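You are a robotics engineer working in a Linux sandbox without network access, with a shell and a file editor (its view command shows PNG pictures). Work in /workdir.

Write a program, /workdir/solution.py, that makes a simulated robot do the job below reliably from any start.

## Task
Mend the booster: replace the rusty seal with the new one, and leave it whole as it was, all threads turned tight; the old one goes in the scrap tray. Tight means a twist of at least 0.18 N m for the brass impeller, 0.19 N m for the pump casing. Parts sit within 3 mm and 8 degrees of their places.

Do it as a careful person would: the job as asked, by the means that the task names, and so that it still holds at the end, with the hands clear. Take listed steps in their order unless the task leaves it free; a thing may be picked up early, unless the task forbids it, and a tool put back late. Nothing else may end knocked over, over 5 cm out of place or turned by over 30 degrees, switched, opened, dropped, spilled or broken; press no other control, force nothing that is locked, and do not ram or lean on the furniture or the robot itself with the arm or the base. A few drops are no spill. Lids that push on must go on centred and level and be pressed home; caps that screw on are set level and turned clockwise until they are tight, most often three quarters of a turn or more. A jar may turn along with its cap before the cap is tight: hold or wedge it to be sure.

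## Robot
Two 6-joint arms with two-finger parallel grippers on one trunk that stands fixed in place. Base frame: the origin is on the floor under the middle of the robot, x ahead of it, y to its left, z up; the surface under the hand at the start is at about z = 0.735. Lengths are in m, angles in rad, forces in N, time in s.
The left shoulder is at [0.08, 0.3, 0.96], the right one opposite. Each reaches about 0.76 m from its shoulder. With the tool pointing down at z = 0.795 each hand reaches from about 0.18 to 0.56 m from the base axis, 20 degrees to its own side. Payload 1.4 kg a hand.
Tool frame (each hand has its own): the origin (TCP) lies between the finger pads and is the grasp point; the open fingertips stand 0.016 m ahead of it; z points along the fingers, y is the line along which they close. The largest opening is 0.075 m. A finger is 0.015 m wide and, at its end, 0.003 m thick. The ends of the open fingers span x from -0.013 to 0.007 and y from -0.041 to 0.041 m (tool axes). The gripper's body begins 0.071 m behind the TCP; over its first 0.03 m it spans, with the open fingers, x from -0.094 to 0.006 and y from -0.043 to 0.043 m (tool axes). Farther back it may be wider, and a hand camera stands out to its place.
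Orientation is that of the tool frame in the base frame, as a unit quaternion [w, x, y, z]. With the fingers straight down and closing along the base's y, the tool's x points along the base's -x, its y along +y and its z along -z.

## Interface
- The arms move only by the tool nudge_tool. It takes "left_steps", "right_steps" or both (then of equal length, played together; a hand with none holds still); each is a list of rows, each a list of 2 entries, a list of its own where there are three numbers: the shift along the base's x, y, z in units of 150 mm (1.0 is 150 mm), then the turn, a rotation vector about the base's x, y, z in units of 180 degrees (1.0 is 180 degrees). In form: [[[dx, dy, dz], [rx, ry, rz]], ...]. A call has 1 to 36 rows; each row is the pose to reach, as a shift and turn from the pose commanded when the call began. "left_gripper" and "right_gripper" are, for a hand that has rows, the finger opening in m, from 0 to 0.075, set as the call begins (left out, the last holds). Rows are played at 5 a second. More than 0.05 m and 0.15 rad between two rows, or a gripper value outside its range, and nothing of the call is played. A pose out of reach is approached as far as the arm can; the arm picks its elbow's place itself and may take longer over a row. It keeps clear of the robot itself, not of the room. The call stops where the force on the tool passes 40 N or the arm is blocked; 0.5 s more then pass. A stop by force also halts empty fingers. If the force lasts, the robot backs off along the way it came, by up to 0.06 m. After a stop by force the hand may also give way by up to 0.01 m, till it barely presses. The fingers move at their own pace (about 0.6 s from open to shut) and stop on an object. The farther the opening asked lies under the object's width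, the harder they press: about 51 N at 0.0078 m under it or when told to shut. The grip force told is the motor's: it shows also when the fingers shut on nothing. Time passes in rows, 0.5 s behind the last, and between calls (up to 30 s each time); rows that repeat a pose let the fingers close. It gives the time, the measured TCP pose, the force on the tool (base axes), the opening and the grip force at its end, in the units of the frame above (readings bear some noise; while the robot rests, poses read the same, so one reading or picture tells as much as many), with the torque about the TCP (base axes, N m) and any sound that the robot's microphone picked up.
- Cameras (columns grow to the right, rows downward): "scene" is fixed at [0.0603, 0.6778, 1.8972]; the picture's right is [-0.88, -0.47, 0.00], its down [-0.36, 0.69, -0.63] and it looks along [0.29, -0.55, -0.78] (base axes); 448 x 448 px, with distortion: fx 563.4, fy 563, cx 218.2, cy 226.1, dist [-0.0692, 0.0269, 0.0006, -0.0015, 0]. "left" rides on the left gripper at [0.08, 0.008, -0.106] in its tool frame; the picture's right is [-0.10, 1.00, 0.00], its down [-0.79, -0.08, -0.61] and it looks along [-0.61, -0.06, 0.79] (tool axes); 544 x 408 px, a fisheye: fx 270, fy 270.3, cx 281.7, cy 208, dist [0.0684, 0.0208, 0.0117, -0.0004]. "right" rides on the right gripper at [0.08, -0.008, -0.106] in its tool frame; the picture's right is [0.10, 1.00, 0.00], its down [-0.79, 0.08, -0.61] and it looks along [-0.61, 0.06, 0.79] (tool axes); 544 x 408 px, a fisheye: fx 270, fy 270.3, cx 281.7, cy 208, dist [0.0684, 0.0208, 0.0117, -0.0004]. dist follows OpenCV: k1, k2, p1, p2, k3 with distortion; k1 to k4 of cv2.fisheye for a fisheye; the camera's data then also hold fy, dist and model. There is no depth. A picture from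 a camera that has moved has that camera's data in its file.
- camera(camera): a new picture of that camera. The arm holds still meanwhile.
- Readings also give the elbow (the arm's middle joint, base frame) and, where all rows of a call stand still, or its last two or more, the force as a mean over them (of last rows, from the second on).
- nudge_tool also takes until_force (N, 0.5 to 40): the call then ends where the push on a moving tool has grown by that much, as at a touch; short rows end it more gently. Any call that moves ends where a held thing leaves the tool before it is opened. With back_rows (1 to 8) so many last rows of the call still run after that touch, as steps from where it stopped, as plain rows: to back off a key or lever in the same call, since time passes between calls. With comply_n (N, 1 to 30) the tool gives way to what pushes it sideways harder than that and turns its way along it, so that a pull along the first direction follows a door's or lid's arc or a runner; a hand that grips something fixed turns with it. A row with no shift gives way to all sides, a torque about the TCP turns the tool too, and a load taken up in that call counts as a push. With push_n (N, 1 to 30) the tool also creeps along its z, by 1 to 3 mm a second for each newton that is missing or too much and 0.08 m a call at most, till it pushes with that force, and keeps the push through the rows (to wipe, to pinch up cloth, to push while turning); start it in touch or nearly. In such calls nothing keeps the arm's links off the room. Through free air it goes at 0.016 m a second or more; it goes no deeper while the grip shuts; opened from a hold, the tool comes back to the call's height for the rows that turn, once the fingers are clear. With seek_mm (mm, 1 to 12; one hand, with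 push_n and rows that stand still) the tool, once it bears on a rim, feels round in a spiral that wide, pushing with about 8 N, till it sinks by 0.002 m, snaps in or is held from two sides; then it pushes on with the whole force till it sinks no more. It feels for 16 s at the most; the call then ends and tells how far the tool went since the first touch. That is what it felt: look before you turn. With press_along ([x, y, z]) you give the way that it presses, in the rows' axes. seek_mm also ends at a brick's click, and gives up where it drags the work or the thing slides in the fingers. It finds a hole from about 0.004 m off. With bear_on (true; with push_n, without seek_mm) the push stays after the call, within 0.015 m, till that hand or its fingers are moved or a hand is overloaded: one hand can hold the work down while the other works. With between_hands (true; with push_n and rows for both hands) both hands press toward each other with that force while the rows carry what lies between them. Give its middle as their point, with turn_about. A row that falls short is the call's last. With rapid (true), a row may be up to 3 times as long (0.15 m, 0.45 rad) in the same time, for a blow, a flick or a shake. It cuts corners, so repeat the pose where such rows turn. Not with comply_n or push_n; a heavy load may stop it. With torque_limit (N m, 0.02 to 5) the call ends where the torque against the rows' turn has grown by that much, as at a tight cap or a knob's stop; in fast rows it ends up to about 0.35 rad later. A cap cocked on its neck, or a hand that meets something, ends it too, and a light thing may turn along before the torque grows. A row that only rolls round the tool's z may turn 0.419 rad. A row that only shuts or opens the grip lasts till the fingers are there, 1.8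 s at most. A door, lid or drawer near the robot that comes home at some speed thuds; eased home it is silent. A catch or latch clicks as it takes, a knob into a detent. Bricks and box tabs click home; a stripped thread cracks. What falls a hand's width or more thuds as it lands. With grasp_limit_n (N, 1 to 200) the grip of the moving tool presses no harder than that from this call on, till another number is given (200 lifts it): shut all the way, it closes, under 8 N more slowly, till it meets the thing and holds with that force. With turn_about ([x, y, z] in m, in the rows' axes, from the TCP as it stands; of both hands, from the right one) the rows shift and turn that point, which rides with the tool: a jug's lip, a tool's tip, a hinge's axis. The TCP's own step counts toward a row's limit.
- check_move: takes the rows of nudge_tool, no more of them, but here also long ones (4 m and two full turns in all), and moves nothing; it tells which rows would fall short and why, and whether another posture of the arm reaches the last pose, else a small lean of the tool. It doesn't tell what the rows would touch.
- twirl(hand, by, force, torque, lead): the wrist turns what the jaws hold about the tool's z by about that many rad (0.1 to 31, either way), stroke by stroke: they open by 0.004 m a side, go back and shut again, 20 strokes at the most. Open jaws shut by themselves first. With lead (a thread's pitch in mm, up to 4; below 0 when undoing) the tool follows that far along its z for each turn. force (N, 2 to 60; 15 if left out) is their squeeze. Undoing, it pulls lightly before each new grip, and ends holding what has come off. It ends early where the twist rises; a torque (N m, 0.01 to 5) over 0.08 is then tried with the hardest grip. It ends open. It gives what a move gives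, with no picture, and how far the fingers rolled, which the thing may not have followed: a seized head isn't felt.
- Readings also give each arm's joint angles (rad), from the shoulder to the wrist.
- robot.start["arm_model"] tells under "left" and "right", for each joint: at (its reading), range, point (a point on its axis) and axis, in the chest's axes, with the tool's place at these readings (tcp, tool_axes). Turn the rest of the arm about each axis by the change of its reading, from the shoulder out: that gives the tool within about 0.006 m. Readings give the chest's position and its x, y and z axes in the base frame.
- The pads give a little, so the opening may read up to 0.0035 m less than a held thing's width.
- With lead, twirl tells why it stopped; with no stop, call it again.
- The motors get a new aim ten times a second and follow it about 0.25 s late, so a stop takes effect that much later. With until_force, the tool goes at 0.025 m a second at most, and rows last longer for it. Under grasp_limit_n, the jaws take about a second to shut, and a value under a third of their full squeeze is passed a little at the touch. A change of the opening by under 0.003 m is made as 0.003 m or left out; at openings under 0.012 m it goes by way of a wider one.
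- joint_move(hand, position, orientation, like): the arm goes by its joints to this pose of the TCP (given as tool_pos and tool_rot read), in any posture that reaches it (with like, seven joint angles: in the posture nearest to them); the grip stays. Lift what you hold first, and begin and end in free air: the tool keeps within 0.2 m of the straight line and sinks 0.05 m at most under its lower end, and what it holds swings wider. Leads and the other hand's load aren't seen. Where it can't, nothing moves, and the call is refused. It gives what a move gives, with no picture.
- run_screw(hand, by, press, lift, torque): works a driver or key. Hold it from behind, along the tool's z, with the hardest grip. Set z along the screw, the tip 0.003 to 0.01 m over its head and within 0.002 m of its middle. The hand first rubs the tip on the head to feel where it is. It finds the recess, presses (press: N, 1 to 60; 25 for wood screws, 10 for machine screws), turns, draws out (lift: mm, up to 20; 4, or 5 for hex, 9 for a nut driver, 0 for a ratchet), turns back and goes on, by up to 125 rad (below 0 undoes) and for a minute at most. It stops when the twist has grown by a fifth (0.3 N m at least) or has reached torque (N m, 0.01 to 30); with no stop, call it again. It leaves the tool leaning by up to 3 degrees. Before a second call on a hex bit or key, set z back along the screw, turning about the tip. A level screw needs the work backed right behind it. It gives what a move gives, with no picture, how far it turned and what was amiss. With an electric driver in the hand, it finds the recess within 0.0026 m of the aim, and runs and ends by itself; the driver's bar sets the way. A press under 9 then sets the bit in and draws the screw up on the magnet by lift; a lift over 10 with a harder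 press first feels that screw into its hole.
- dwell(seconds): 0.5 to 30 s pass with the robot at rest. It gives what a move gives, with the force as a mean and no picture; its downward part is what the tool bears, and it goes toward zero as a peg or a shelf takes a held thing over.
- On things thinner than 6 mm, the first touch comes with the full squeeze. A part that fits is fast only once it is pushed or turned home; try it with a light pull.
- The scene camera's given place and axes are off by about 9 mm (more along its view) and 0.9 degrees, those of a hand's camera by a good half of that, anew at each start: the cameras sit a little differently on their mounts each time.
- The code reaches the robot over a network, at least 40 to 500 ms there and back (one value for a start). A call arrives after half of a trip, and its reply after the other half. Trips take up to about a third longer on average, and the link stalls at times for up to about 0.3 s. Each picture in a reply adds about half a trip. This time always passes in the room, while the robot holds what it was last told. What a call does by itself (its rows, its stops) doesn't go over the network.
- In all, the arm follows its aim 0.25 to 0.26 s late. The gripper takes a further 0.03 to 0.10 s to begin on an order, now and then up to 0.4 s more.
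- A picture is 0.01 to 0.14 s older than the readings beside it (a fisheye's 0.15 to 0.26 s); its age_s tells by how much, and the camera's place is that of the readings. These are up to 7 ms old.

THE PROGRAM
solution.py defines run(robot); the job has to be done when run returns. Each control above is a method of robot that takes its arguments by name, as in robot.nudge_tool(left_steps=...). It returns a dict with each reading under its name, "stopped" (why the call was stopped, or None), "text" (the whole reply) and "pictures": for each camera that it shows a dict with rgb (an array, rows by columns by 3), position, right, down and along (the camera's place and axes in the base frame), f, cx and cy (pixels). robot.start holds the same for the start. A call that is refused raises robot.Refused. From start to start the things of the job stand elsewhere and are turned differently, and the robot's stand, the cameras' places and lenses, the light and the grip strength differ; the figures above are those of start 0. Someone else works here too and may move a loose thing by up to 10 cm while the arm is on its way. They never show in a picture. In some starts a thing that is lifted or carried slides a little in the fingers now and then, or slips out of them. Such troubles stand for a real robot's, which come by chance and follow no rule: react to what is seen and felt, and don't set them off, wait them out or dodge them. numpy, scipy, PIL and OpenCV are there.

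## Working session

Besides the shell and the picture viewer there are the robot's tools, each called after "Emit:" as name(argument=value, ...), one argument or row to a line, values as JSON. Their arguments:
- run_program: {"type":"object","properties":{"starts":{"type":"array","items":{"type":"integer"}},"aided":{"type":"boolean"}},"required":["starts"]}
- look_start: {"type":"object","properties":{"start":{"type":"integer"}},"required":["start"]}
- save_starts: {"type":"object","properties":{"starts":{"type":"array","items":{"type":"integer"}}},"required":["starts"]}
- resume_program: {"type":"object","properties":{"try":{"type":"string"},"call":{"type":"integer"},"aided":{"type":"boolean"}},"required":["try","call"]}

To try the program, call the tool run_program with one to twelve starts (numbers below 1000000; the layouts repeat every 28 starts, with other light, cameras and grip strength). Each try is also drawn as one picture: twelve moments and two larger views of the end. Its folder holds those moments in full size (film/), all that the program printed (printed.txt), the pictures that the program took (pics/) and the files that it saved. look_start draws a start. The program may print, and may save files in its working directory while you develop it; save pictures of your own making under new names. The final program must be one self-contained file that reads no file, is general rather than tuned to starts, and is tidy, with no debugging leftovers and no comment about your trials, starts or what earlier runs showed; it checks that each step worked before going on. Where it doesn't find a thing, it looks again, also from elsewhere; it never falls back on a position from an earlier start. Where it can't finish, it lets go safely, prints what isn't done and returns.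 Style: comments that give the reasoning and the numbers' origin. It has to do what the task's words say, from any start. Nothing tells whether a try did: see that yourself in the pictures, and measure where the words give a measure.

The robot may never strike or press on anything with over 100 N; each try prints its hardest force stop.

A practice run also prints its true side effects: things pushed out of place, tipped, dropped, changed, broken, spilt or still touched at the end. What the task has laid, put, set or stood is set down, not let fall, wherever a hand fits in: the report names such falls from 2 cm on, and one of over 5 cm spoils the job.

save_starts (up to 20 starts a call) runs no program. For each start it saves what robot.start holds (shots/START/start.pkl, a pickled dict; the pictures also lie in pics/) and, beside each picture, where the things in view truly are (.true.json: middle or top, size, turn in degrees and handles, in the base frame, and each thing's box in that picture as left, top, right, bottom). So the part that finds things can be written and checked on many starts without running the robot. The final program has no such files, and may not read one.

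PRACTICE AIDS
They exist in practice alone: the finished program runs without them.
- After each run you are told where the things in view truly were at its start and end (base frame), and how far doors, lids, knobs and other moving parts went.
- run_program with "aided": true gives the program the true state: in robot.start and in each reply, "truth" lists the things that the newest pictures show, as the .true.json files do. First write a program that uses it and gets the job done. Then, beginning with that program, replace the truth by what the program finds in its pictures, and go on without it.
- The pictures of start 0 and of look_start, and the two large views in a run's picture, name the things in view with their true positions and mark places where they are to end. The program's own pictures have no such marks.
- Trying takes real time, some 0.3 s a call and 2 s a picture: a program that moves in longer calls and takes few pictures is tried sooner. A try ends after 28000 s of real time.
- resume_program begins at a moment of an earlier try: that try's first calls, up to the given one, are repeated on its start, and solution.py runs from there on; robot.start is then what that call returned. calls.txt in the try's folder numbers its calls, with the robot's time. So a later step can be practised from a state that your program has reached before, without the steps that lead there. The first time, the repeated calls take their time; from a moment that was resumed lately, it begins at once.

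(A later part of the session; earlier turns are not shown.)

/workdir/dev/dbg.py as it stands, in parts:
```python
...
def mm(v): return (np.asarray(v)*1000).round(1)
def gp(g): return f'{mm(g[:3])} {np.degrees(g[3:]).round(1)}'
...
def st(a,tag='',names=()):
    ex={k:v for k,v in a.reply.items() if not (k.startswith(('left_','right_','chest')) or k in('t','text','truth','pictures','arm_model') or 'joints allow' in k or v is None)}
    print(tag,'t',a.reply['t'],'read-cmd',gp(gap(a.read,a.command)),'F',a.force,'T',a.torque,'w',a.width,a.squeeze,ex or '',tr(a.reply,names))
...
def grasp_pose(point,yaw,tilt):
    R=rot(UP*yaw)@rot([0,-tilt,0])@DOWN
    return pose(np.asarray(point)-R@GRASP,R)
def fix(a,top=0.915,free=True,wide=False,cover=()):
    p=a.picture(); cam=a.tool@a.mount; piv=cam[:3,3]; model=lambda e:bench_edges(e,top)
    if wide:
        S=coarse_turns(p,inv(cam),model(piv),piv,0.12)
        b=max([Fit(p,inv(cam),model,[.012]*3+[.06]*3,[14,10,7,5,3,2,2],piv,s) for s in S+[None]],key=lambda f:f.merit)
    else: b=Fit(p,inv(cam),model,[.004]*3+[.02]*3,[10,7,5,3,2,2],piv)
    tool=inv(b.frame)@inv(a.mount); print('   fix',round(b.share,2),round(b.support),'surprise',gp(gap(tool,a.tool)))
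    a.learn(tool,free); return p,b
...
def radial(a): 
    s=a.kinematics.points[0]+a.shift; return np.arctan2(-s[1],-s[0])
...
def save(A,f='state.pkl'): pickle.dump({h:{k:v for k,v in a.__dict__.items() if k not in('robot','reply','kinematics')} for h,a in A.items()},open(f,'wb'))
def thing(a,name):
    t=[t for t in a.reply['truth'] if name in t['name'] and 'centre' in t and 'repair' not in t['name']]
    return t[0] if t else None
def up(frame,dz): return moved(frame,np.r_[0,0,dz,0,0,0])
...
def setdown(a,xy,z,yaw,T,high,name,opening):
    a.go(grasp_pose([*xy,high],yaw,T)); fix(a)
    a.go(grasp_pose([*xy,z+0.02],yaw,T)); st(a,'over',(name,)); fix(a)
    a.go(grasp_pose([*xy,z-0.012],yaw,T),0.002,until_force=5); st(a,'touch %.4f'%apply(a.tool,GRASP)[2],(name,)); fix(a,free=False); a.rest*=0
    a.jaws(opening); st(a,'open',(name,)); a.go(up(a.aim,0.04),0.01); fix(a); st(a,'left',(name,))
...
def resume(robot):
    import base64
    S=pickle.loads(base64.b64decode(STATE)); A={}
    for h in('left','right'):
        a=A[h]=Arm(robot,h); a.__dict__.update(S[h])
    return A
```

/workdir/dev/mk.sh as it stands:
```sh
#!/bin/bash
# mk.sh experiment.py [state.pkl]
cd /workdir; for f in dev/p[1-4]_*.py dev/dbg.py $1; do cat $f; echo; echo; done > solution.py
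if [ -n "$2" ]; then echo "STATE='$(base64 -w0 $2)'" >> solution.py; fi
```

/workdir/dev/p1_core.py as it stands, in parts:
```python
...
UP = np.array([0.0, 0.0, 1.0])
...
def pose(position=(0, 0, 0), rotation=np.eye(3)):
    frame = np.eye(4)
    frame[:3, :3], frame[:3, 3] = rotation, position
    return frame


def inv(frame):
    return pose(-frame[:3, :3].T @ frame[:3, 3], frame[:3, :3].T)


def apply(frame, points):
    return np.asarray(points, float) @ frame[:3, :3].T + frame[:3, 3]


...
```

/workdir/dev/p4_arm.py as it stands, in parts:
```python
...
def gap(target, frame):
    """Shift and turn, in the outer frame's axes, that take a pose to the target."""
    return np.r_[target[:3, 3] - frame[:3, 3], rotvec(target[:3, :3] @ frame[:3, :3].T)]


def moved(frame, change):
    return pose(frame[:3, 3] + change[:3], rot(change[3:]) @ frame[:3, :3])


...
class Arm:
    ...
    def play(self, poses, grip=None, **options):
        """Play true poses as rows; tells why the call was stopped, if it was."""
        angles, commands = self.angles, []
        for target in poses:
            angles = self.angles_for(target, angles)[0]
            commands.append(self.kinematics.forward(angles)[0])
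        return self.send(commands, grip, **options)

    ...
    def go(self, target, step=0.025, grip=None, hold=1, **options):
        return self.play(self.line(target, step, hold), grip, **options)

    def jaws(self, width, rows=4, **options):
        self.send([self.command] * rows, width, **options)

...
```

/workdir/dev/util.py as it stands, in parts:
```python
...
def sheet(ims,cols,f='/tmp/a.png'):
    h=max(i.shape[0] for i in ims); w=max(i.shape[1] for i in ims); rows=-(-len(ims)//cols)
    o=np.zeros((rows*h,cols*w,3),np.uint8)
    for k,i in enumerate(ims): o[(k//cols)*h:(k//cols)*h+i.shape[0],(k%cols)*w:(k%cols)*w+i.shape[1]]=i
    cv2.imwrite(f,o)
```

```bash
cd /workdir; head -32 runs/009_start0/printed.txt | cut -c1-230; tail -3 runs/009_start0/calls.txt; python3 -c "
import sys; sys.path.insert(0,'dev')
from util import *
fs=sorted(glob.glob('runs/009_start0/pics/*_left.png'))[-7:][2:6]+sorted(glob.glob('runs/009_start0/pics/*_right.png'))[-16:][::2]
sheet([cv2.imread(f) for f in fs],4)
print(fs)"
```

```text
   fix 0.87 156 surprise [-0.5 -0.6 -1.5] [ 0.1 -0.3  0.4]
   fix 0.86 213 surprise [-1.6 -1.4  3. ] [-0.3  0.  -0.6]
   fix 0.87 201 surprise [1.1 0.6 0.1] [-0.   0.2 -0.1]
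over t 348.1 read-cmd [-1.8 -0.5 -0.3] [ 0.2  0.6 -0.2] F [-0.1 -0.5 -0.1] T [ 0.02  0.   -0.01] w 0.0498 29.9  brass impeller [0.411, 0.12, 0.776] y-115.0 t1
   fix 0.79 119 surprise [0.7 1.6 0.7] [0.2 0.2 0.2]
touch 0.7610 t 351.7 read-cmd [0. 0. 0.] [0. 0. 0.] F [ 0.7 -0.4  0.6] T [ 0.01  0.02 -0.03] w 0.0498 30.3 {'stopped': "stopped in row 14 (left hand): the force on the tool changed by as much as was asked; the commanded pose now l
   fix 0.71 102 surprise [-1.4  1.7  1.3] [0.4 0.5 0.4]
open t 353.4 read-cmd [ 0.6 -0.1  0.1] [-0.1 -0.1 -0. ] F [ 0.4  0.1 -0.2] T [0.01 0.01 0.04] w 0.07 0.0  brass impeller [0.411, 0.12, 0.754] y-115.0 t0
   fix 0.83 151 surprise [ 0.5 -0.1  0.9] [-0.2 -0.2 -0.1]
left t 355.2 read-cmd [-0.5  0.9 -4.1] [-0.1  0.  -0.1] F [-0.5  0.3  0.1] T [-0.01 -0.03  0.02] w 0.07 0.0  brass impeller [0.411, 0.12, 0.754] y-115.0 t0
   fix 0.85 165 surprise [-0.2 -0.   0.2] [-0.  -0.  -0.1]
   fix 0.78 138 surprise [ 0.7 -0.6  0.5] [-0.1  0.  -0.2]
   fix 0.9 182 surprise [-1.7 -1.1 -0.2] [-0.4 -0.6 -0. ]
   fix 0.98 287 surprise [-1.2 -2.9 -0.1] [-2.6 -0.7  0.7]
   fix 0.94 213 surprise [ 0.7  1.4 -0.4] [ 0.1 -0.2  0.3]
   fix 0.91 246 surprise [ 1.2 -1.1  0.4] [-0.2  0.2 -0.1]
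   fix 0.91 218 surprise [-0.8 -0.1 -1.5] [ 0.4 -0.5 -0.1]
   fix 0.88 261 surprise [-1.1  0.1  0.7] [-0.3  0.2  0.4]
   fix 0.95 228 surprise [ 2.2 -0.1 -0.1] [-0.2  0.2 -0.7]
   fix 0.95 218 surprise [-1.8  0.9  0. ] [ 0.3 -0.1  0.5]
   fix 0.9 198 surprise [0.5 0.3 0.4] [-0.1  0.   0.1]
   fix 0.91 205 surprise [ 0.8 -0.4 -0.1] [-0.1  0.1 -0. ]
down t 390.3 read-cmd [-0.6  2.1  3.3] [ 0.4 -0.2  0.3] F [ 0.3 -1.1 -0.7] T [0.01 0.01 0.04] w 0.04 0.1  rusty seal [0.432, 0.0, 0.849] y-90.0 t0 | booster pump body [0.439, 0.0, 0.808] y-90.0 t0
shut t 392.2 read-cmd [0.2 0.9 3. ] [ 0.2 -0.3  0.1] F [-0.6 -0.4  0.4] T [ 0.   -0.03  0.  ] w 0.0246 38.4  rusty seal [0.432, 0.0, 0.849] y-91.0 t0 | booster pump body [0.439, 0.0, 0.808] y-90.0 t0
   fix 0.9 183 surprise [-0.1  0.1 -0.3] [ 0.1 -0.1 -0.1]
pull t 393.7 read-cmd [-0.2  0.6 -1.7] [ 0.1 -0.1  0.1] F [-1.4  0.8 -0.2] T [ 0.04 -0.04  0.  ] w 0.0246 38.1  rusty seal [0.432, 0.0, 0.85] y-91.0 t0 | booster pump body [0.439, 0.0, 0.808] y-90.0 t0
   fix 0.91 198 surprise [ 0.6  0.2 -0.2] [0.  0.  0.1]
pull t 395.3 read-cmd [-0.1  0.8 -4.5] [-0.   0.1  0.1] F [ 0.1  0.5 -1.1] T [ 0.01 -0.01  0.03] w 0.0246 38.9  rusty seal [0.432, 0.0, 0.853] y-91.0 t0 | booster pump body [0.439, 0.0, 0.808] y-90.0 t0
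   fix 0.91 203 surprise [ 0.7  0.1 -0.5] [-0.   0.1  0.1]
pull t 396.9 read-cmd [-0.1  1.  -5.9] [-0.1  0.2  0.1] F [-0.3 -0.1 -0.5] T [ 0.02 -0.03  0.01] w 0.0246 38.2  rusty seal [0.432, 0.0, 0.858] y-92.0 t1 | booster pump body [0.439, 0.0, 0.808] y-90.0 t0
   fix 0.89 203 surprise [ 0.4  0.4 -0.4] [-0.   0.   0.1]
pull t 398.4 read-cmd [ 0.3  0.6 -5.5] [-0.1  0.2  0.1] F [0.4 0.2 0.2] T [-0.01 -0.05  0.  ] w 0.0246 38.2  rusty seal [0.432, 0.0, 0.864] y-92.0 t1 | booster pump body [0.439, 0.0, 0.808] y-90.0 t0
253 403.3 s camera
254 404.8 s nudge_tool
255 404.9 s camera
['runs/009_start0/pics/247_left.png', 'runs/009_start0/pics/250_left.png', 'runs/009_start0/pics/252_left.png', 'runs/009_start0/pics/255_left.png', 'runs/009_start0/pics/261_right.png', 'runs/009_start0/pics/265_right.png', 'runs/009_start0/pics/272_right.png', 'runs/009_start0/pics/276_right.png', 'runs/009_start0/pics/281_right.png', 'runs/009_start0/pics/285_right.png', 'runs/009_start0/pics/289_right.png', 'runs/009_start0/pics/294_right.png']
```

View /tmp/a.png

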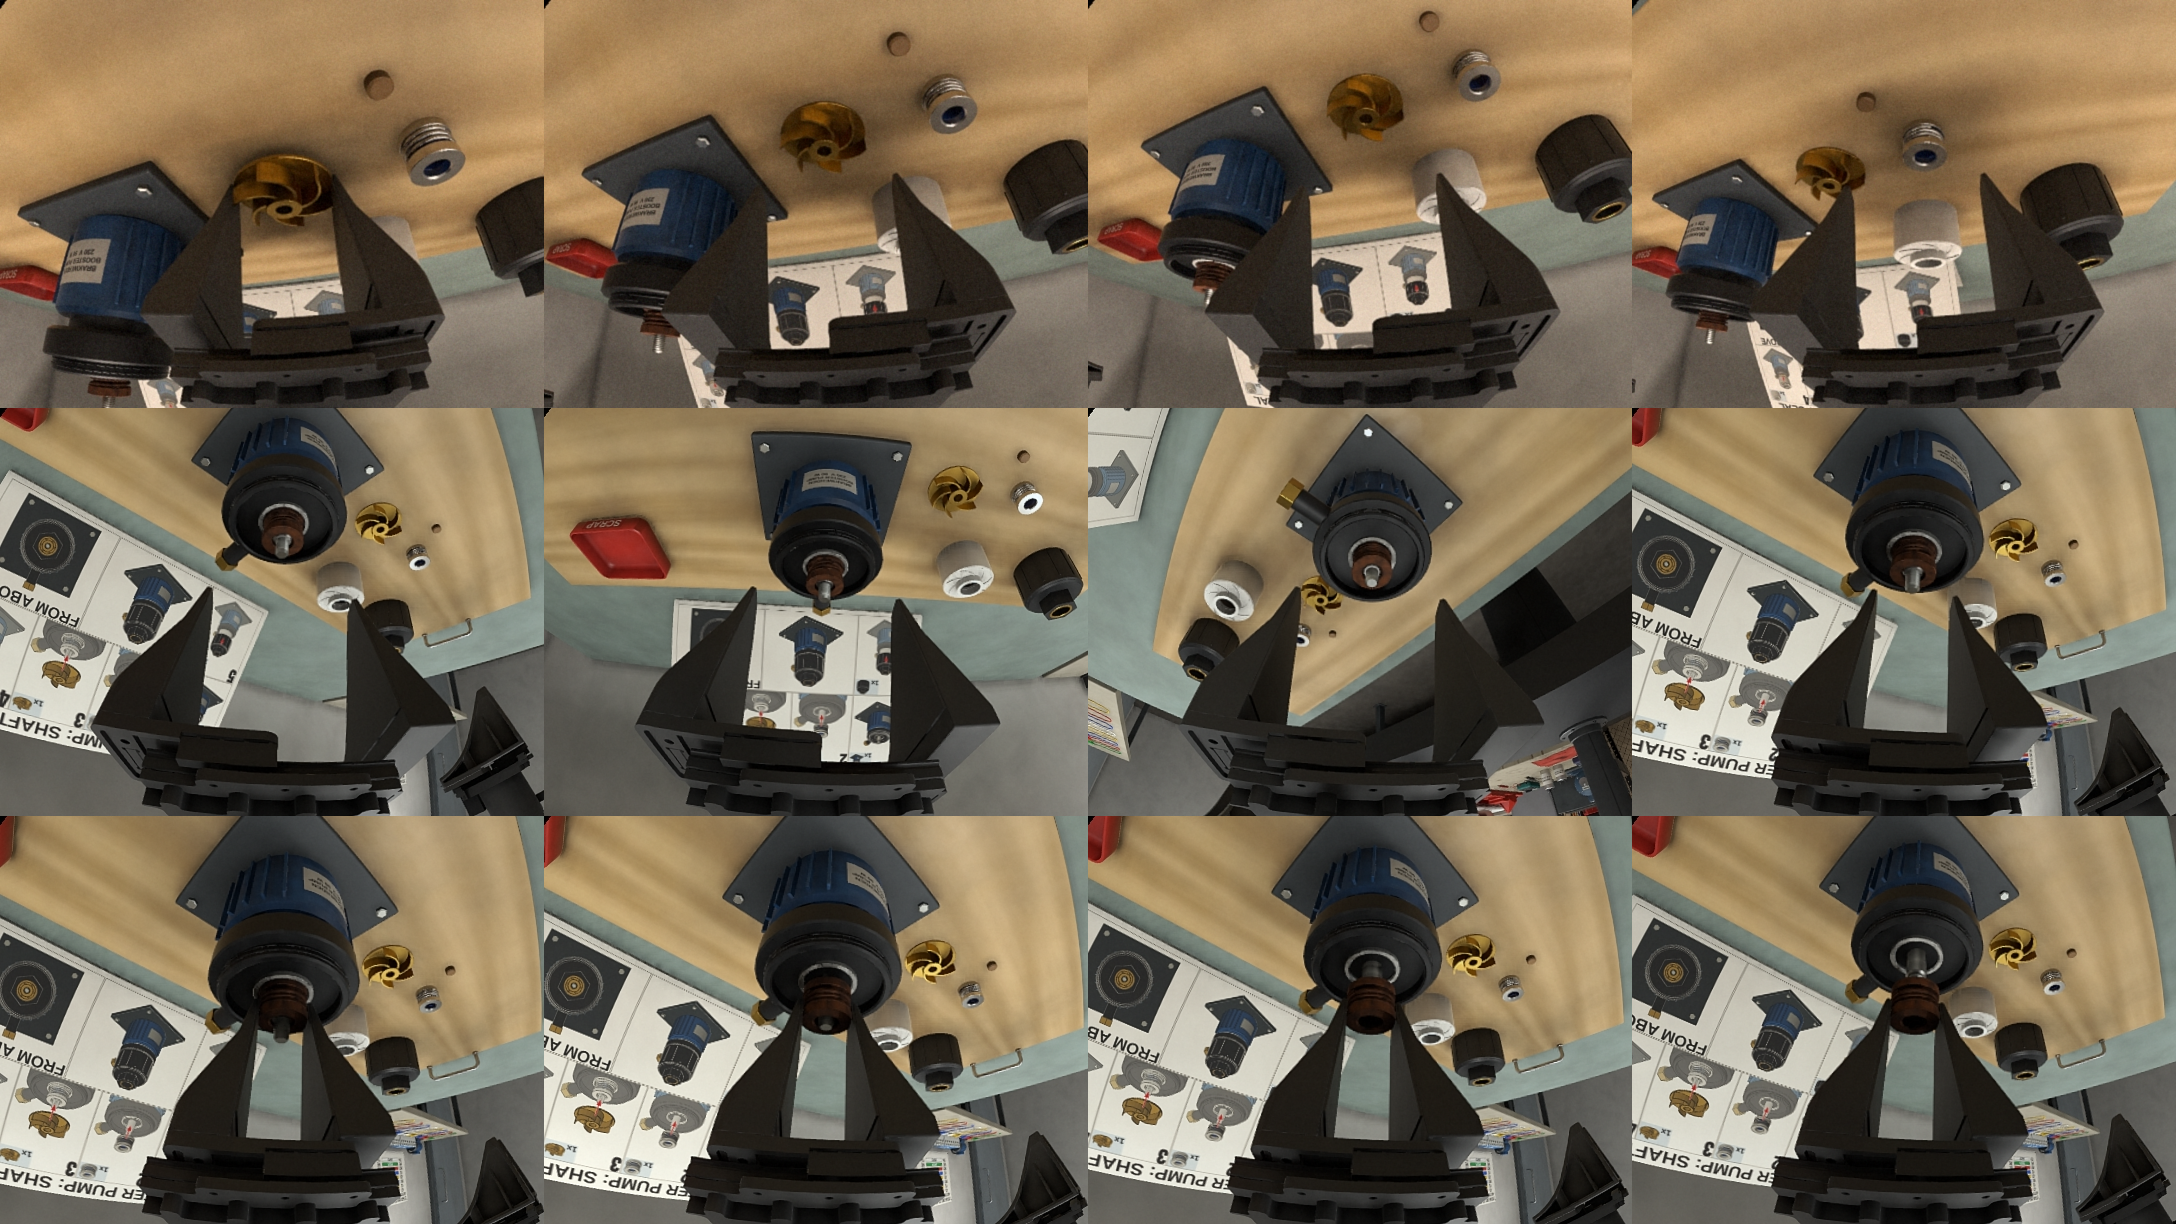

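```bash
cd /workdir; cat >> dev/dbg.py <<'EOF'
def where(a,name,C): return np.array(thing(a,name)['centre'])-np.r_[C[:2],0]
def settle(a,target,top,n=2,free=True):
    """go, look, and overshoot the command by what is missing"""
    a.go(target,0.01); fix(a,top,free)
    for k in range(n):
        miss=gap(target,a.tool)
        if np.linalg.norm(miss[:2])<0.0007 and abs(miss[2])<0.002: break
        a.go(moved(a.aim,miss),0.01); fix(a,top,free)
    print('   settled',gp(gap(target,a.tool)))
EOF
cat > /tmp/e4.py <<'EOF'
def run(robot):
    A=resume(robot); a=A['right']; T=np.radians(22); D=np.radians; N=('rusty',); C=[0.432,0]
    a.go(up(a.aim,0.02),0.005)
    setdown(a,[0.07,-0.255],0.771,D(5),T,0.90,'rusty',0.045)
    a.go(grasp_pose([-0.05,-0.33,0.92],0,T)); fix(a,0.87)
    a=A['left']; y0=radial(a); N=('new seal',)
    p=np.array([0.398-0.432,0.193,0])
    a.go(grasp_pose(p+UP*0.80,D(-10),T),grip=0.045); fix(a,0.87)
    settle(a,grasp_pose(p+UP*0.775,D(-10),T),0.87)
    settle(a,grasp_pose(p+UP*0.763,D(-10),T),0.87); st(a,'down',N)
    a.jaws(0,grasp_limit_n=30); st(a,'shut',N); fix(a,0.87,False)
    a.go(up(a.aim,0.03),0.01); fix(a,0.87);  st(a,'lift',N)
    a.go(up(a.aim,0.11)); fix(a,0.87); st(a,'lift',N)
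    a.go(grasp_pose([0,0,0.905],y0,T)); fix(a,0.92); st(a,'over',N)
    hold=apply(inv(a.tool),where(a,'new seal',C)); print('hold',mm(hold))
    R=grasp_pose([0,0,0],y0,T)[:3,:3]
    at=lambda z:pose(UP*z-R@hold,R)
    settle(a,at(0.885),0.91); st(a,'over',N)
    for z in np.arange(0.879,0.835,-0.006):
        s=a.go(up(a.aim,-0.006),0.002,until_force=8); fix(a,0.9,False); st(a,'down',N)
        if s: break
    save(A)
EOF
dev/mk.sh /tmp/e4.py runs/009_start0/state.pkl
```

```text
(no output)
```

Emit:
resume_program(
  try="009_start0",
  call=255,
  aided=true,
)

```text
start 0: the program ran to its end; ended at 460 s after 56 calls; force stops 0; side effects: bp seal is still touched; picture: runs/010_start0/film.png
truly, at the start (base frame, m): new seal middle [0.398, 0.193, 0.757], turned 146.0 degrees; pump casing middle [0.432, 0.0, 0.876], turned -90.0 degrees; scrap tray top [0.502, -0.255, 0.751], turned -90.0 degrees; scrap tray middle [0.502, -0.255, 0.759], turned -90.0 degrees; booster pump body middle [0.439, 0.0, 0.808], turned -90.0 degrees; seal repair kit board middle [0.432, 0.0, 0.757], turned -90.0 degrees; seal repair leaflet middle [0.744, -0.038, 0.868], turned -91.0 degrees
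truly, at the end (base frame, m): new seal middle [0.432, 0.0, 0.849], turned 124.0 degrees; white diffuser middle [0.503, 0.169, 0.771], turned -71.0 degrees; brass impeller middle [0.411, 0.12, 0.754], turned -115.0 degrees; pump casing middle [0.499, 0.299, 0.783], turned -31.0 degrees; rusty seal middle [0.503, -0.254, 0.761], turned -126.0 degrees; scrap tray top [0.502, -0.255, 0.751], turned -90.0 degrees; booster pump body middle [0.439, 0.0, 0.808], turned -90.0 degrees; seal repair kit board middle [0.432, 0.0, 0.757], turned -90.0 degrees; scrap tray middle [0.502, -0.255, 0.759], turned -90.0 degrees; seal repair leaflet middle [0.744, -0.038, 0.868], turned -91.0 degrees
new seal [0.396, 0.193, 0.771] y153.0 t0
   fix 0.88 231 surprise [-2.2  0.1  0.3] [-0.   0.1 -0.2]
lift t 439.8 read-cmd [-0.1 -0.  -6.6] [-0.1  0.1 -0.3] F [-2.4  1.2 -1.1] T [-0.01 -0.02  0.05] w 0.0244 30.1  new seal [0.395, 0.193, 0.88] y153.0 t0
   fix 0.93 215 surprise [ 2.2  1.5 -1.4] [0.5 0.2 0.3]
over t 442.4 read-cmd [ 0.3  1.3 -2.6] [-0.3 -0.4  0.3] F [-3.1  3.2 -1.5] T [-0.05 -0.03  0.  ] w 0.0244 29.1  new seal [0.436, 0.002, 0.883] y125.0 t1
hold [ 3.2  0.1 24.5]
   fix 0.92 213 surprise [ 0.  -0.3 -0.2] [ 0.  0. -0.]
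   fix 0.94 218 surprise [-0.3 -0.  -0.1] [ 0.  -0.1 -0.1]
   fix 0.93 213 surprise [-0.1 -0.2  0.2] [-0.   0.1 -0.1]
   settled [ 0.5  0.2 -0.5] [0.3 0.  0.2]
over t 446.0 read-cmd [ 0.7  0.2 -7.8] [-0.1  0.3 -0.1] F [ 0.6 -0.5 -0.9] T [ 0.03 -0.01 -0.01] w 0.0244 30.3  new seal [0.431, 0.0, 0.885] y124.0 t1
   fix 0.93 213 surprise [-0.4 -0.1  0.3] [-0.   0.  -0.1]
down t 447.8 read-cmd [ 1.4  0.  -3.3] [-0.2  0.1 -0. ] F [ 0.2 -1.5  0.9] T [ 0.03 -0.03  0.  ] w 0.0244 29.4  new seal [0.431, 0.0, 0.884] y124.0 t1
   fix 0.93 213 surprise [ 0.4  0.2 -0.4] [0.1 0.  0.1]
down t 449.6 read-cmd [ 0.9 -0.  -2.7] [-0.3  0.1 -0.1] F [ 0.7 -0.4 -0.1] T [0.02 0.02 0.  ] w 0.0244 30.0  new seal [0.431, 0.0, 0.879] y124.0 t1
   fix 0.93 213 surprise [0.1 0.1 0.2] [ 0.   0.  -0.1]
down t 451.3 read-cmd [ 0.7 -0.1 -1.9] [-0.4 -0.  -0. ] F [ 0.  -0.4  1.8] T [-0.01  0.04  0.01] w 0.0244 29.5  new seal [0.431, 0.0, 0.874] y124.0 t1
   fix 0.93 210 surprise [ 0.3 -0.1  0.1] [-0.1 -0.   0.1]
down t 453.1 read-cmd [ 0.2  0.1 -0.5] [-0.4 -0.1 -0.2] F [-1.5  0.8 -0.9] T [ 0.   -0.01  0.01] w 0.0244 30.0  new seal [0.431, 0.0, 0.869] y124.0 t1
   fix 0.93 210 surprise [-0.3 -0.2  0. ] [-0.  0. -0.]
down t 454.9 read-cmd [ 1.1 -0.1  2.8] [-0.5 -0.3 -0.2] F [0.1 0.4 1.5] T [0.   0.02 0.03] w 0.0244 29.6  new seal [0.432, 0.0, 0.867] y124.0 t2
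   fix 0.94 210 surprise [ 0.4  0.3 -0.3] [ 0.2  0.  -0. ]
down t 456.7 read-cmd [ 0.9 -0.2  1.4] [-0.4 -0.2 -0.2] F [ 0.4 -0.1  0.6] T [0.02 0.02 0.02] w 0.0244 29.7  new seal [0.432, 0.0, 0.859] y124.0 t1
   fix 0.94 209 surprise [-0.1 -0.6  0.5] [-0.1  0.   0. ]
down t 458.5 read-cmd [1.  0.4 1.2] [-0.5 -0.3 -0.2] F [ 0.2 -0.2  1.1] T [-0.03 -0.02  0.04] w 0.0244 29.9  new seal [0.432, 0.0, 0.853] y124.0 t2
   fix 0.94 209 surprise [ 0.1  0.1 -0.1] [ 0. -0.  0.]
down t 460.3 read-cmd [1.  0.2 3.5] [-0.5 -0.3 -0.2] F [-0.9  0.9  2.5] T [-0.01  0.04  0.01] w 0.0244 30.2  new seal [0.432, 0.0, 0.849] y124.0 t2
```

```bash
cd /workdir; head -30 runs/010_start0/printed.txt | cut -c1-200; tail -3 runs/010_start0/calls.txt; python3 -c "
import sys; sys.path.insert(0,'dev')
from util import *
fs=sorted(glob.glob('runs/010_start0/pics/*_right.png'))[-5:][:4:3]+sorted(glob.glob('runs/010_start0/pics/*_left.png'))[-21:][::2][:10]
sheet([cv2.imread(f) for f in fs],4)
print(fs)"
```

```text
   fix 0.98 163 surprise [0.4 0.1 1.4] [ 0.7 -0.4  0.1]
over t 411.8 read-cmd [ 0.  -0.9  2.4] [ 0.1 -0.2 -0.1] F [-2.3 -0.5  0.9] T [ 0.01 -0.01 -0.04] w 0.0246 37.7  rusty seal [0.503, -0.254, 0.783] y-126.0 t0
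   fix 0.97 95 surprise [ 2.8 -0.6 -0.9] [0.2 0.2 0.1]
touch 0.7700 t 415.9 read-cmd [0. 0. 0.] [0. 0. 0.] F [-2.1 -0.9  0.8] T [ 0.05 -0.04  0.06] w 0.0246 38.4 {'stopped': "stopped in row 16 (right hand): the force on the tool changed by as much as was 
   fix 0.9 69 surprise [ 0.6 -1.9  0.2] [ 0.   0.  -0.2]
open t 417.6 read-cmd [ 0.  -0.2  0.2] [0. 0. 0.] F [0.1 0.2 0.4] T [ 0.02 -0.01  0.  ] w 0.0445 0.1  rusty seal [0.503, -0.254, 0.761] y-126.0 t0
   fix 0.98 113 surprise [ 1.3 -1.6  0.1] [ 0.6 -0.2 -0.1]
left t 419.5 read-cmd [-3.6 -1.  -5.2] [-0.   1.1  0. ] F [ 0.1  0.3 -1.8] T [ 0.01 -0.02 -0.06] w 0.0445 0.0  rusty seal [0.503, -0.254, 0.761] y-126.0 t0
   fix 0.95 181 surprise [-1.5  1.4  0.5] [ 0.2 -0.4  0.3]
   fix 0.77 155 surprise [ 1.7  2.3 -0.3] [0.2 0.4 0.4]
   fix 0.74 141 surprise [ 0.7  0.2 -0.1] [ 0.1  0.  -0.1]
   fix 0.75 142 surprise [-0.3 -1.2  0.2] [-0.1  0.  -0.3]
   fix 0.75 143 surprise [0.1 1.2 0. ] [ 0.1 -0.1  0.3]
   settled [ 0.9 -0.4  1.2] [ 0.  -0.2  0.2]
   fix 0.73 128 surprise [ 0.1  0.2 -0.2] [ 0.  -0.   0.2]
   fix 0.73 125 surprise [ 0.  -1.4 -0.1] [ 0.1  0.1 -0.2]
   fix 0.73 127 surprise [-0.5 -0.6  0. ] [ 0. -0. -0.]
   settled [ 2.  -0.3  1.4] [ 0.  -0.5  0. ]
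down t 432.7 read-cmd [-0.1 -1.  -2.9] [-0.4 -0.3 -0.4] F [ 0.2 -0.4 -1.2] T [-0.01 -0.02  0.01] w 0.0462 0.0  new seal [0.398, 0.193, 0.757] y146.0 t0
shut t 435.5 read-cmd [ 0.  -1.2 -2.5] [-0.3 -0.2 -0.4] F [0.5 0.4 0.5] T [0.   0.02 0.  ] w 0.0252 30.9  new seal [0.398, 0.192, 0.757] y146.0 t0
   fix 0.75 142 surprise [0.  0.4 0. ] [-0.1 -0.1  0. ]
   fix 0.77 156 surprise [-0.1  0.3 -0.1] [-0.1  0.   0. ]
lift t 437.8 read-cmd [-1.2 -0.6 -5.8] [-0.   0.1 -0.4] F [-1.4  0.  -0.8] T [-0.03 -0.01 -0.03] w 0.0244 29.9  new seal [0.396, 0.193, 0.771] y153.0 t0
   fix 0.88 231 surprise [-2.2  0.1  0.3] [-0.   0.1 -0.2]
lift t 439.8 read-cmd [-0.1 -0.  -6.6] [-0.1  0.1 -0.3] F [-2.4  1.2 -1.1] T [-0.01 -0.02  0.05] w 0.0244 30.1  new seal [0.395, 0.193, 0.88] y153.0 t0
   fix 0.93 215 surprise [ 2.2  1.5 -1.4] [0.5 0.2 0.3]
over t 442.4 read-cmd [ 0.3  1.3 -2.6] [-0.3 -0.4  0.3] F [-3.1  3.2 -1.5] T [-0.05 -0.03  0.  ] w 0.0244 29.1  new seal [0.436, 0.002, 0.883] y125.0 t1
hold [ 3.2  0.1 24.5]
   fix 0.92 213 surprise [ 0.  -0.3 -0.2] [ 0.  0. -0.]
   fix 0.94 218 surprise [-0.3 -0.  -0.1] [ 0.  -0.1 -0.1]
309 458.6 s camera
310 460.3 s nudge_tool
311 460.4 s camera
['runs/010_start0/pics/301_right.png', 'runs/010_start0/pics/308_right.png', 'runs/010_start0/pics/315_left.png', 'runs/010_start0/pics/319_left.png', 'runs/010_start0/pics/323_left.png', 'runs/010_start0/pics/327_left.png', 'runs/010_start0/pics/331_left.png', 'runs/010_start0/pics/335_left.png', 'runs/010_start0/pics/339_left.png', 'runs/010_start0/pics/344_left.png', 'runs/010_start0/pics/348_left.png', 'runs/010_start0/pics/352_left.png']
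```

View /tmp/a.png

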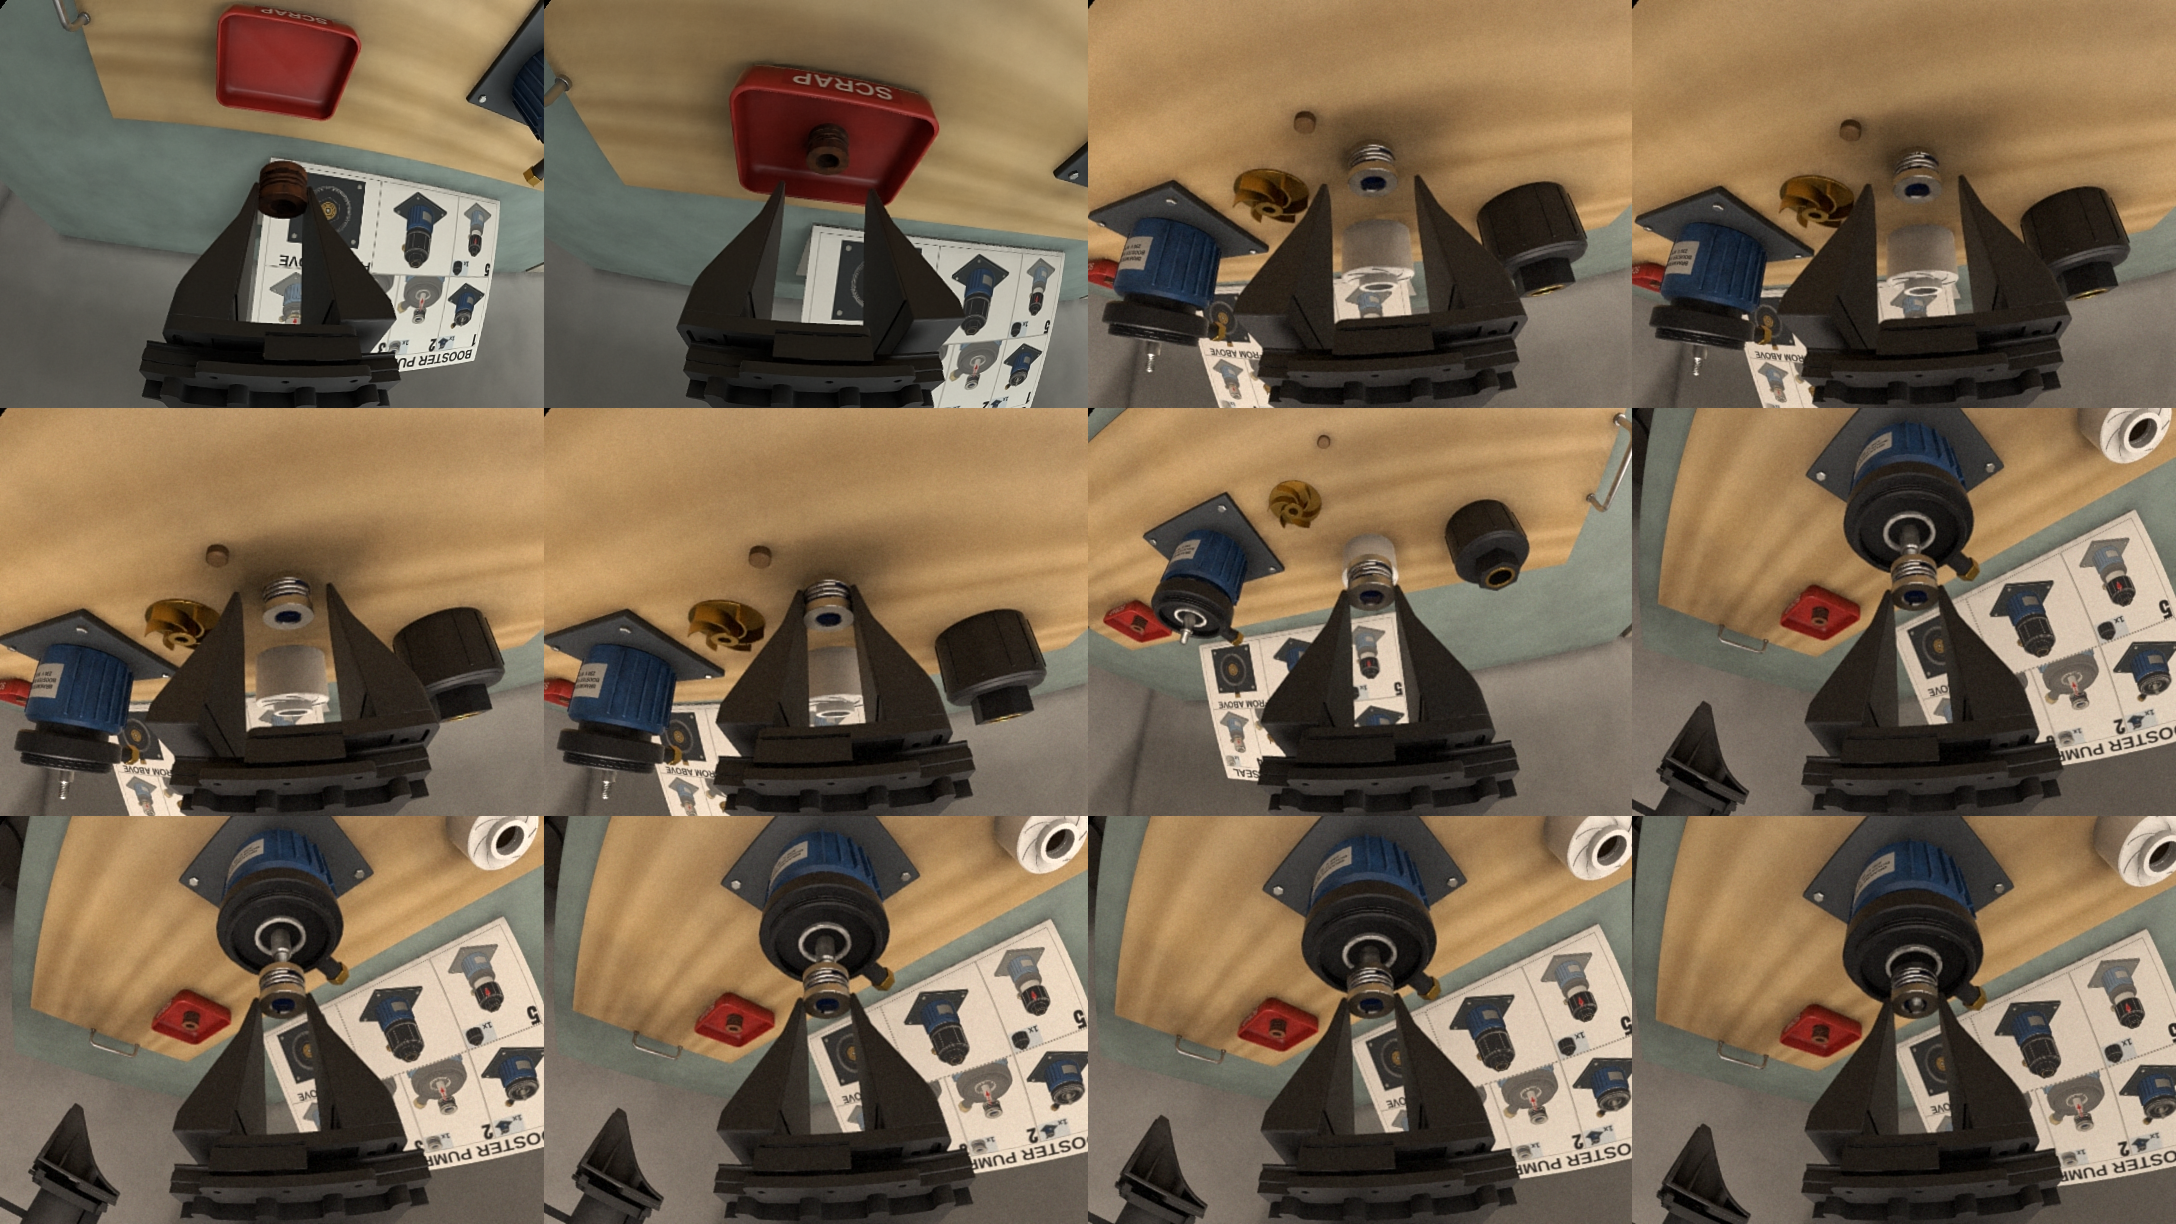

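```bash
cd /workdir; cat > /tmp/e5.py <<'EOF'
def run(robot):
    A=resume(robot); T=np.radians(22); D=np.radians; C=[0.432,0]
    a=A['left']; y0=radial(a); N=('new seal',)
    a.jaws(0.04); a.go(up(a.aim,0.04),0.01); fix(a,0.87); st(a,'off',N)
    N=('imp',); p=np.array([0.411-0.432,0.12,0])
    a.go(grasp_pose(p+UP*0.90,D(-10),T),grip=0.065); fix(a,0.87)
    settle(a,grasp_pose(p+UP*0.775,D(-10),T),0.87)
    settle(a,grasp_pose(p+UP*0.7605,D(-10),T),0.87); st(a,'down',N)
    a.jaws(0,grasp_limit_n=30); fix(a,0.87,False); st(a,'shut',N); print('hold',mm(apply(inv(a.tool),where(a,'imp',C))))
    a.go(up(a.aim,0.03),0.01); fix(a,0.87);  st(a,'lift',N)
    a.go(up(a.aim,0.11)); fix(a,0.87); st(a,'lift',N)
    y=D(20)
    a.go(grasp_pose([0,0,0.90],y,T)); fix(a,0.92); st(a,'over',N)
    hold=apply(inv(a.tool),where(a,'imp',C)); print('hold',mm(hold))
    def at(z,y): R=grasp_pose([0,0,0],y,T)[:3,:3]; return pose(UP*z-R@hold,R)
    settle(a,at(0.882,y),0.90); st(a,'over',N)
    for z in range(6):
        s=a.go(up(a.aim,-0.005),0.002,until_force=6); fix(a,0.9,False); st(a,'down',N)
        if s: break
    save(A)
    z=0.866
    for k in range(11):
        for j in range(2):
            s=a.play([at(z,y-D(60)*(j+i/9)) for i in range(1,10)],torque_limit=0.25); fix(a,0.88,False); a.rest*=0; st(a,'turn',N+('body',))
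            if s: break
        if s: break
        a.jaws(0.065); fix(a,0.88); st(a,'open',N)
        a.play([at(z+0.002,y-D(120)*(1-i/17)) for i in range(0,18)]); fix(a,0.88)
        a.jaws(0)
    save(A,'state2.pkl')
EOF
dev/mk.sh /tmp/e5.py runs/010_start0/state.pkl
```

```text
(no output)
```

Emit:
resume_program(
  try="010_start0",
  call=311,
  aided=true,
)

```text
start 0: the program ran to its end; ended at 612 s after 116 calls; force stops 0; side effects: bp impeller is still touched; picture: runs/011_start0/film.png
truly, at the start (base frame, m): new seal middle [0.398, 0.193, 0.757], turned 146.0 degrees; pump casing middle [0.432, 0.0, 0.876], turned -90.0 degrees; scrap tray top [0.502, -0.255, 0.751], turned -90.0 degrees; scrap tray middle [0.502, -0.255, 0.759], turned -90.0 degrees; booster pump body middle [0.439, 0.0, 0.808], turned -90.0 degrees; seal repair kit board middle [0.432, 0.0, 0.757], turned -90.0 degrees; seal repair leaflet middle [0.744, -0.038, 0.868], turned -91.0 degrees
truly, at the end (base frame, m): new seal middle [0.432, 0.0, 0.849], turned 118.0 degrees; white diffuser middle [0.503, 0.169, 0.771], turned -71.0 degrees; brass impeller middle [0.432, 0.0, 0.866], turned -100.0 degrees; pump casing middle [0.499, 0.299, 0.783], turned -31.0 degrees; rusty seal middle [0.503, -0.254, 0.761], turned -126.0 degrees; scrap tray top [0.502, -0.255, 0.751], turned -90.0 degrees; booster pump body middle [0.439, 0.0, 0.808], turned -90.0 degrees; seal repair kit board middle [0.432, 0.0, 0.757], turned -90.0 degrees; scrap tray middle [0.502, -0.255, 0.759], turned -90.0 degrees; seal repair leaflet middle [0.744, -0.038, 0.868], turned -91.0 degrees
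-8.1  4.2  1.1] T [-0.19 -0.41  0.06] w 0.0498 30.3  brass impeller [0.432, 0.0, 0.867] y156.0 t0 | booster pump body [0.439, 0.0, 0.808] y-90.0 t0
   fix 0.92 196 surprise [ 1.  -0.3  0.5] [ 0.1  0.2 -0. ]
open t 577.3 read-cmd [-1.2 -1.   2. ] [-0.3  0.4  0.2] F [-1.6  1.7 -2.1] T [0.   0.   0.02] w 0.065 0.1  brass impeller [0.432, 0.0, 0.867] y155.0 t0
   fix 0.86 163 surprise [-1.   1.2 -1.6] [ 0.2 -0.  -0.1]
   fix 0.93 200 surprise [-0.5 -1.8  1.1] [-0.2 -0.2  0.2]
turn t 586.5 read-cmd [0.5 0.5 1.9] [-0.4  0.1  0.6] F [-2.6  1.6  0.4] T [-0.04  0.15  0.07] w 0.0498 29.6  brass impeller [0.432, 0.0, 0.867] y96.0 t0 | booster pump body [0.439, 0.0, 0.808] y-90.0 t0
   fix 0.91 188 surprise [1.4 1.1 0.8] [-0.1  0.1  0.7]
turn t 589.0 read-cmd [-2.  -1.5  2.5] [0.1 0.3 0.5] F [-7.9  4.3  0. ] T [-0.21 -0.29  0.04] w 0.0498 30.0  brass impeller [0.432, 0.0, 0.866] y36.0 t0 | booster pump body [0.439, 0.0, 0.808] y-90.0 t0
   fix 0.93 198 surprise [ 0.6 -0.3  0.5] [0.  0.1 0.1]
open t 590.8 read-cmd [-0.4 -0.7  2.6] [ 0.1  0.3 -0. ] F [-0.9  0.2 -0.2] T [0.03 0.03 0.01] w 0.0647 0.0  brass impeller [0.432, 0.0, 0.866] y35.0 t0
   fix 0.86 162 surprise [-0.8  0.8 -1.8] [ 0.1 -0.3 -0. ]
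   fix 0.93 200 surprise [-0.1 -1.2  1.3] [-0.1  0.1 -0.3]
turn t 599.9 read-cmd [ 0.5 -0.3  2.4] [-0.3  0.1  0.5] F [0.5 0.3 0.2] T [-0.06  0.15  0.05] w 0.0496 29.6  brass impeller [0.432, 0.0, 0.866] y-25.0 t0 | booster pump body [0.439, 0.0, 0.808] y-90.0 t0
   fix 0.92 190 surprise [ 0.5 -0.5  0.9] [-0.   0.2  0.6]
turn t 602.5 read-cmd [-1.2 -0.2  2.8] [-0.1  0.3  0.4] F [-5.6  4.  -0.3] T [-0.01  0.01  0.12] w 0.0496 30.7  brass impeller [0.432, 0.0, 0.866] y-84.0 t0 | booster pump body [0.439, 0.0, 0.808] y-90.0 t0
   fix 0.92 196 surprise [ 0.6 -0.4  0.7] [0.  0.1 0.1]
open t 604.3 read-cmd [-0.9 -0.3  3.2] [-0.2  0.1  0.1] F [-2.2  0.6 -0.2] T [ 0.   -0.02  0.03] w 0.0647 0.1  brass impeller [0.432, 0.0, 0.866] y-85.0 t0
   fix 0.85 157 surprise [-1.1  0.2 -1.5] [ 0.2 -0.2 -0. ]
   fix 0.88 158 surprise [-0.5 -1.   0.1] [-0.2 -0.  -0.3]
turn t 612.3 read-cmd [0. 0. 0.] [0. 0. 0.] F [-1.4  0.8  0.7] T [ 0.29  0.02 -0.13] w 0.0496 29.2 {'stopped': 'stopped in row 4 (left hand): the torque grew by the amount asked; the commanded pose is now the measured one', 'stopped in row 4 (left hand)': 'the torque grew by the amount asked; the commanded pose is now the measured one'} brass impeller [0.432, 0.0, 0.866] y-100.0 t0 | booster pump body [0.439, 0.0, 0.808] y-90.0 t0
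```

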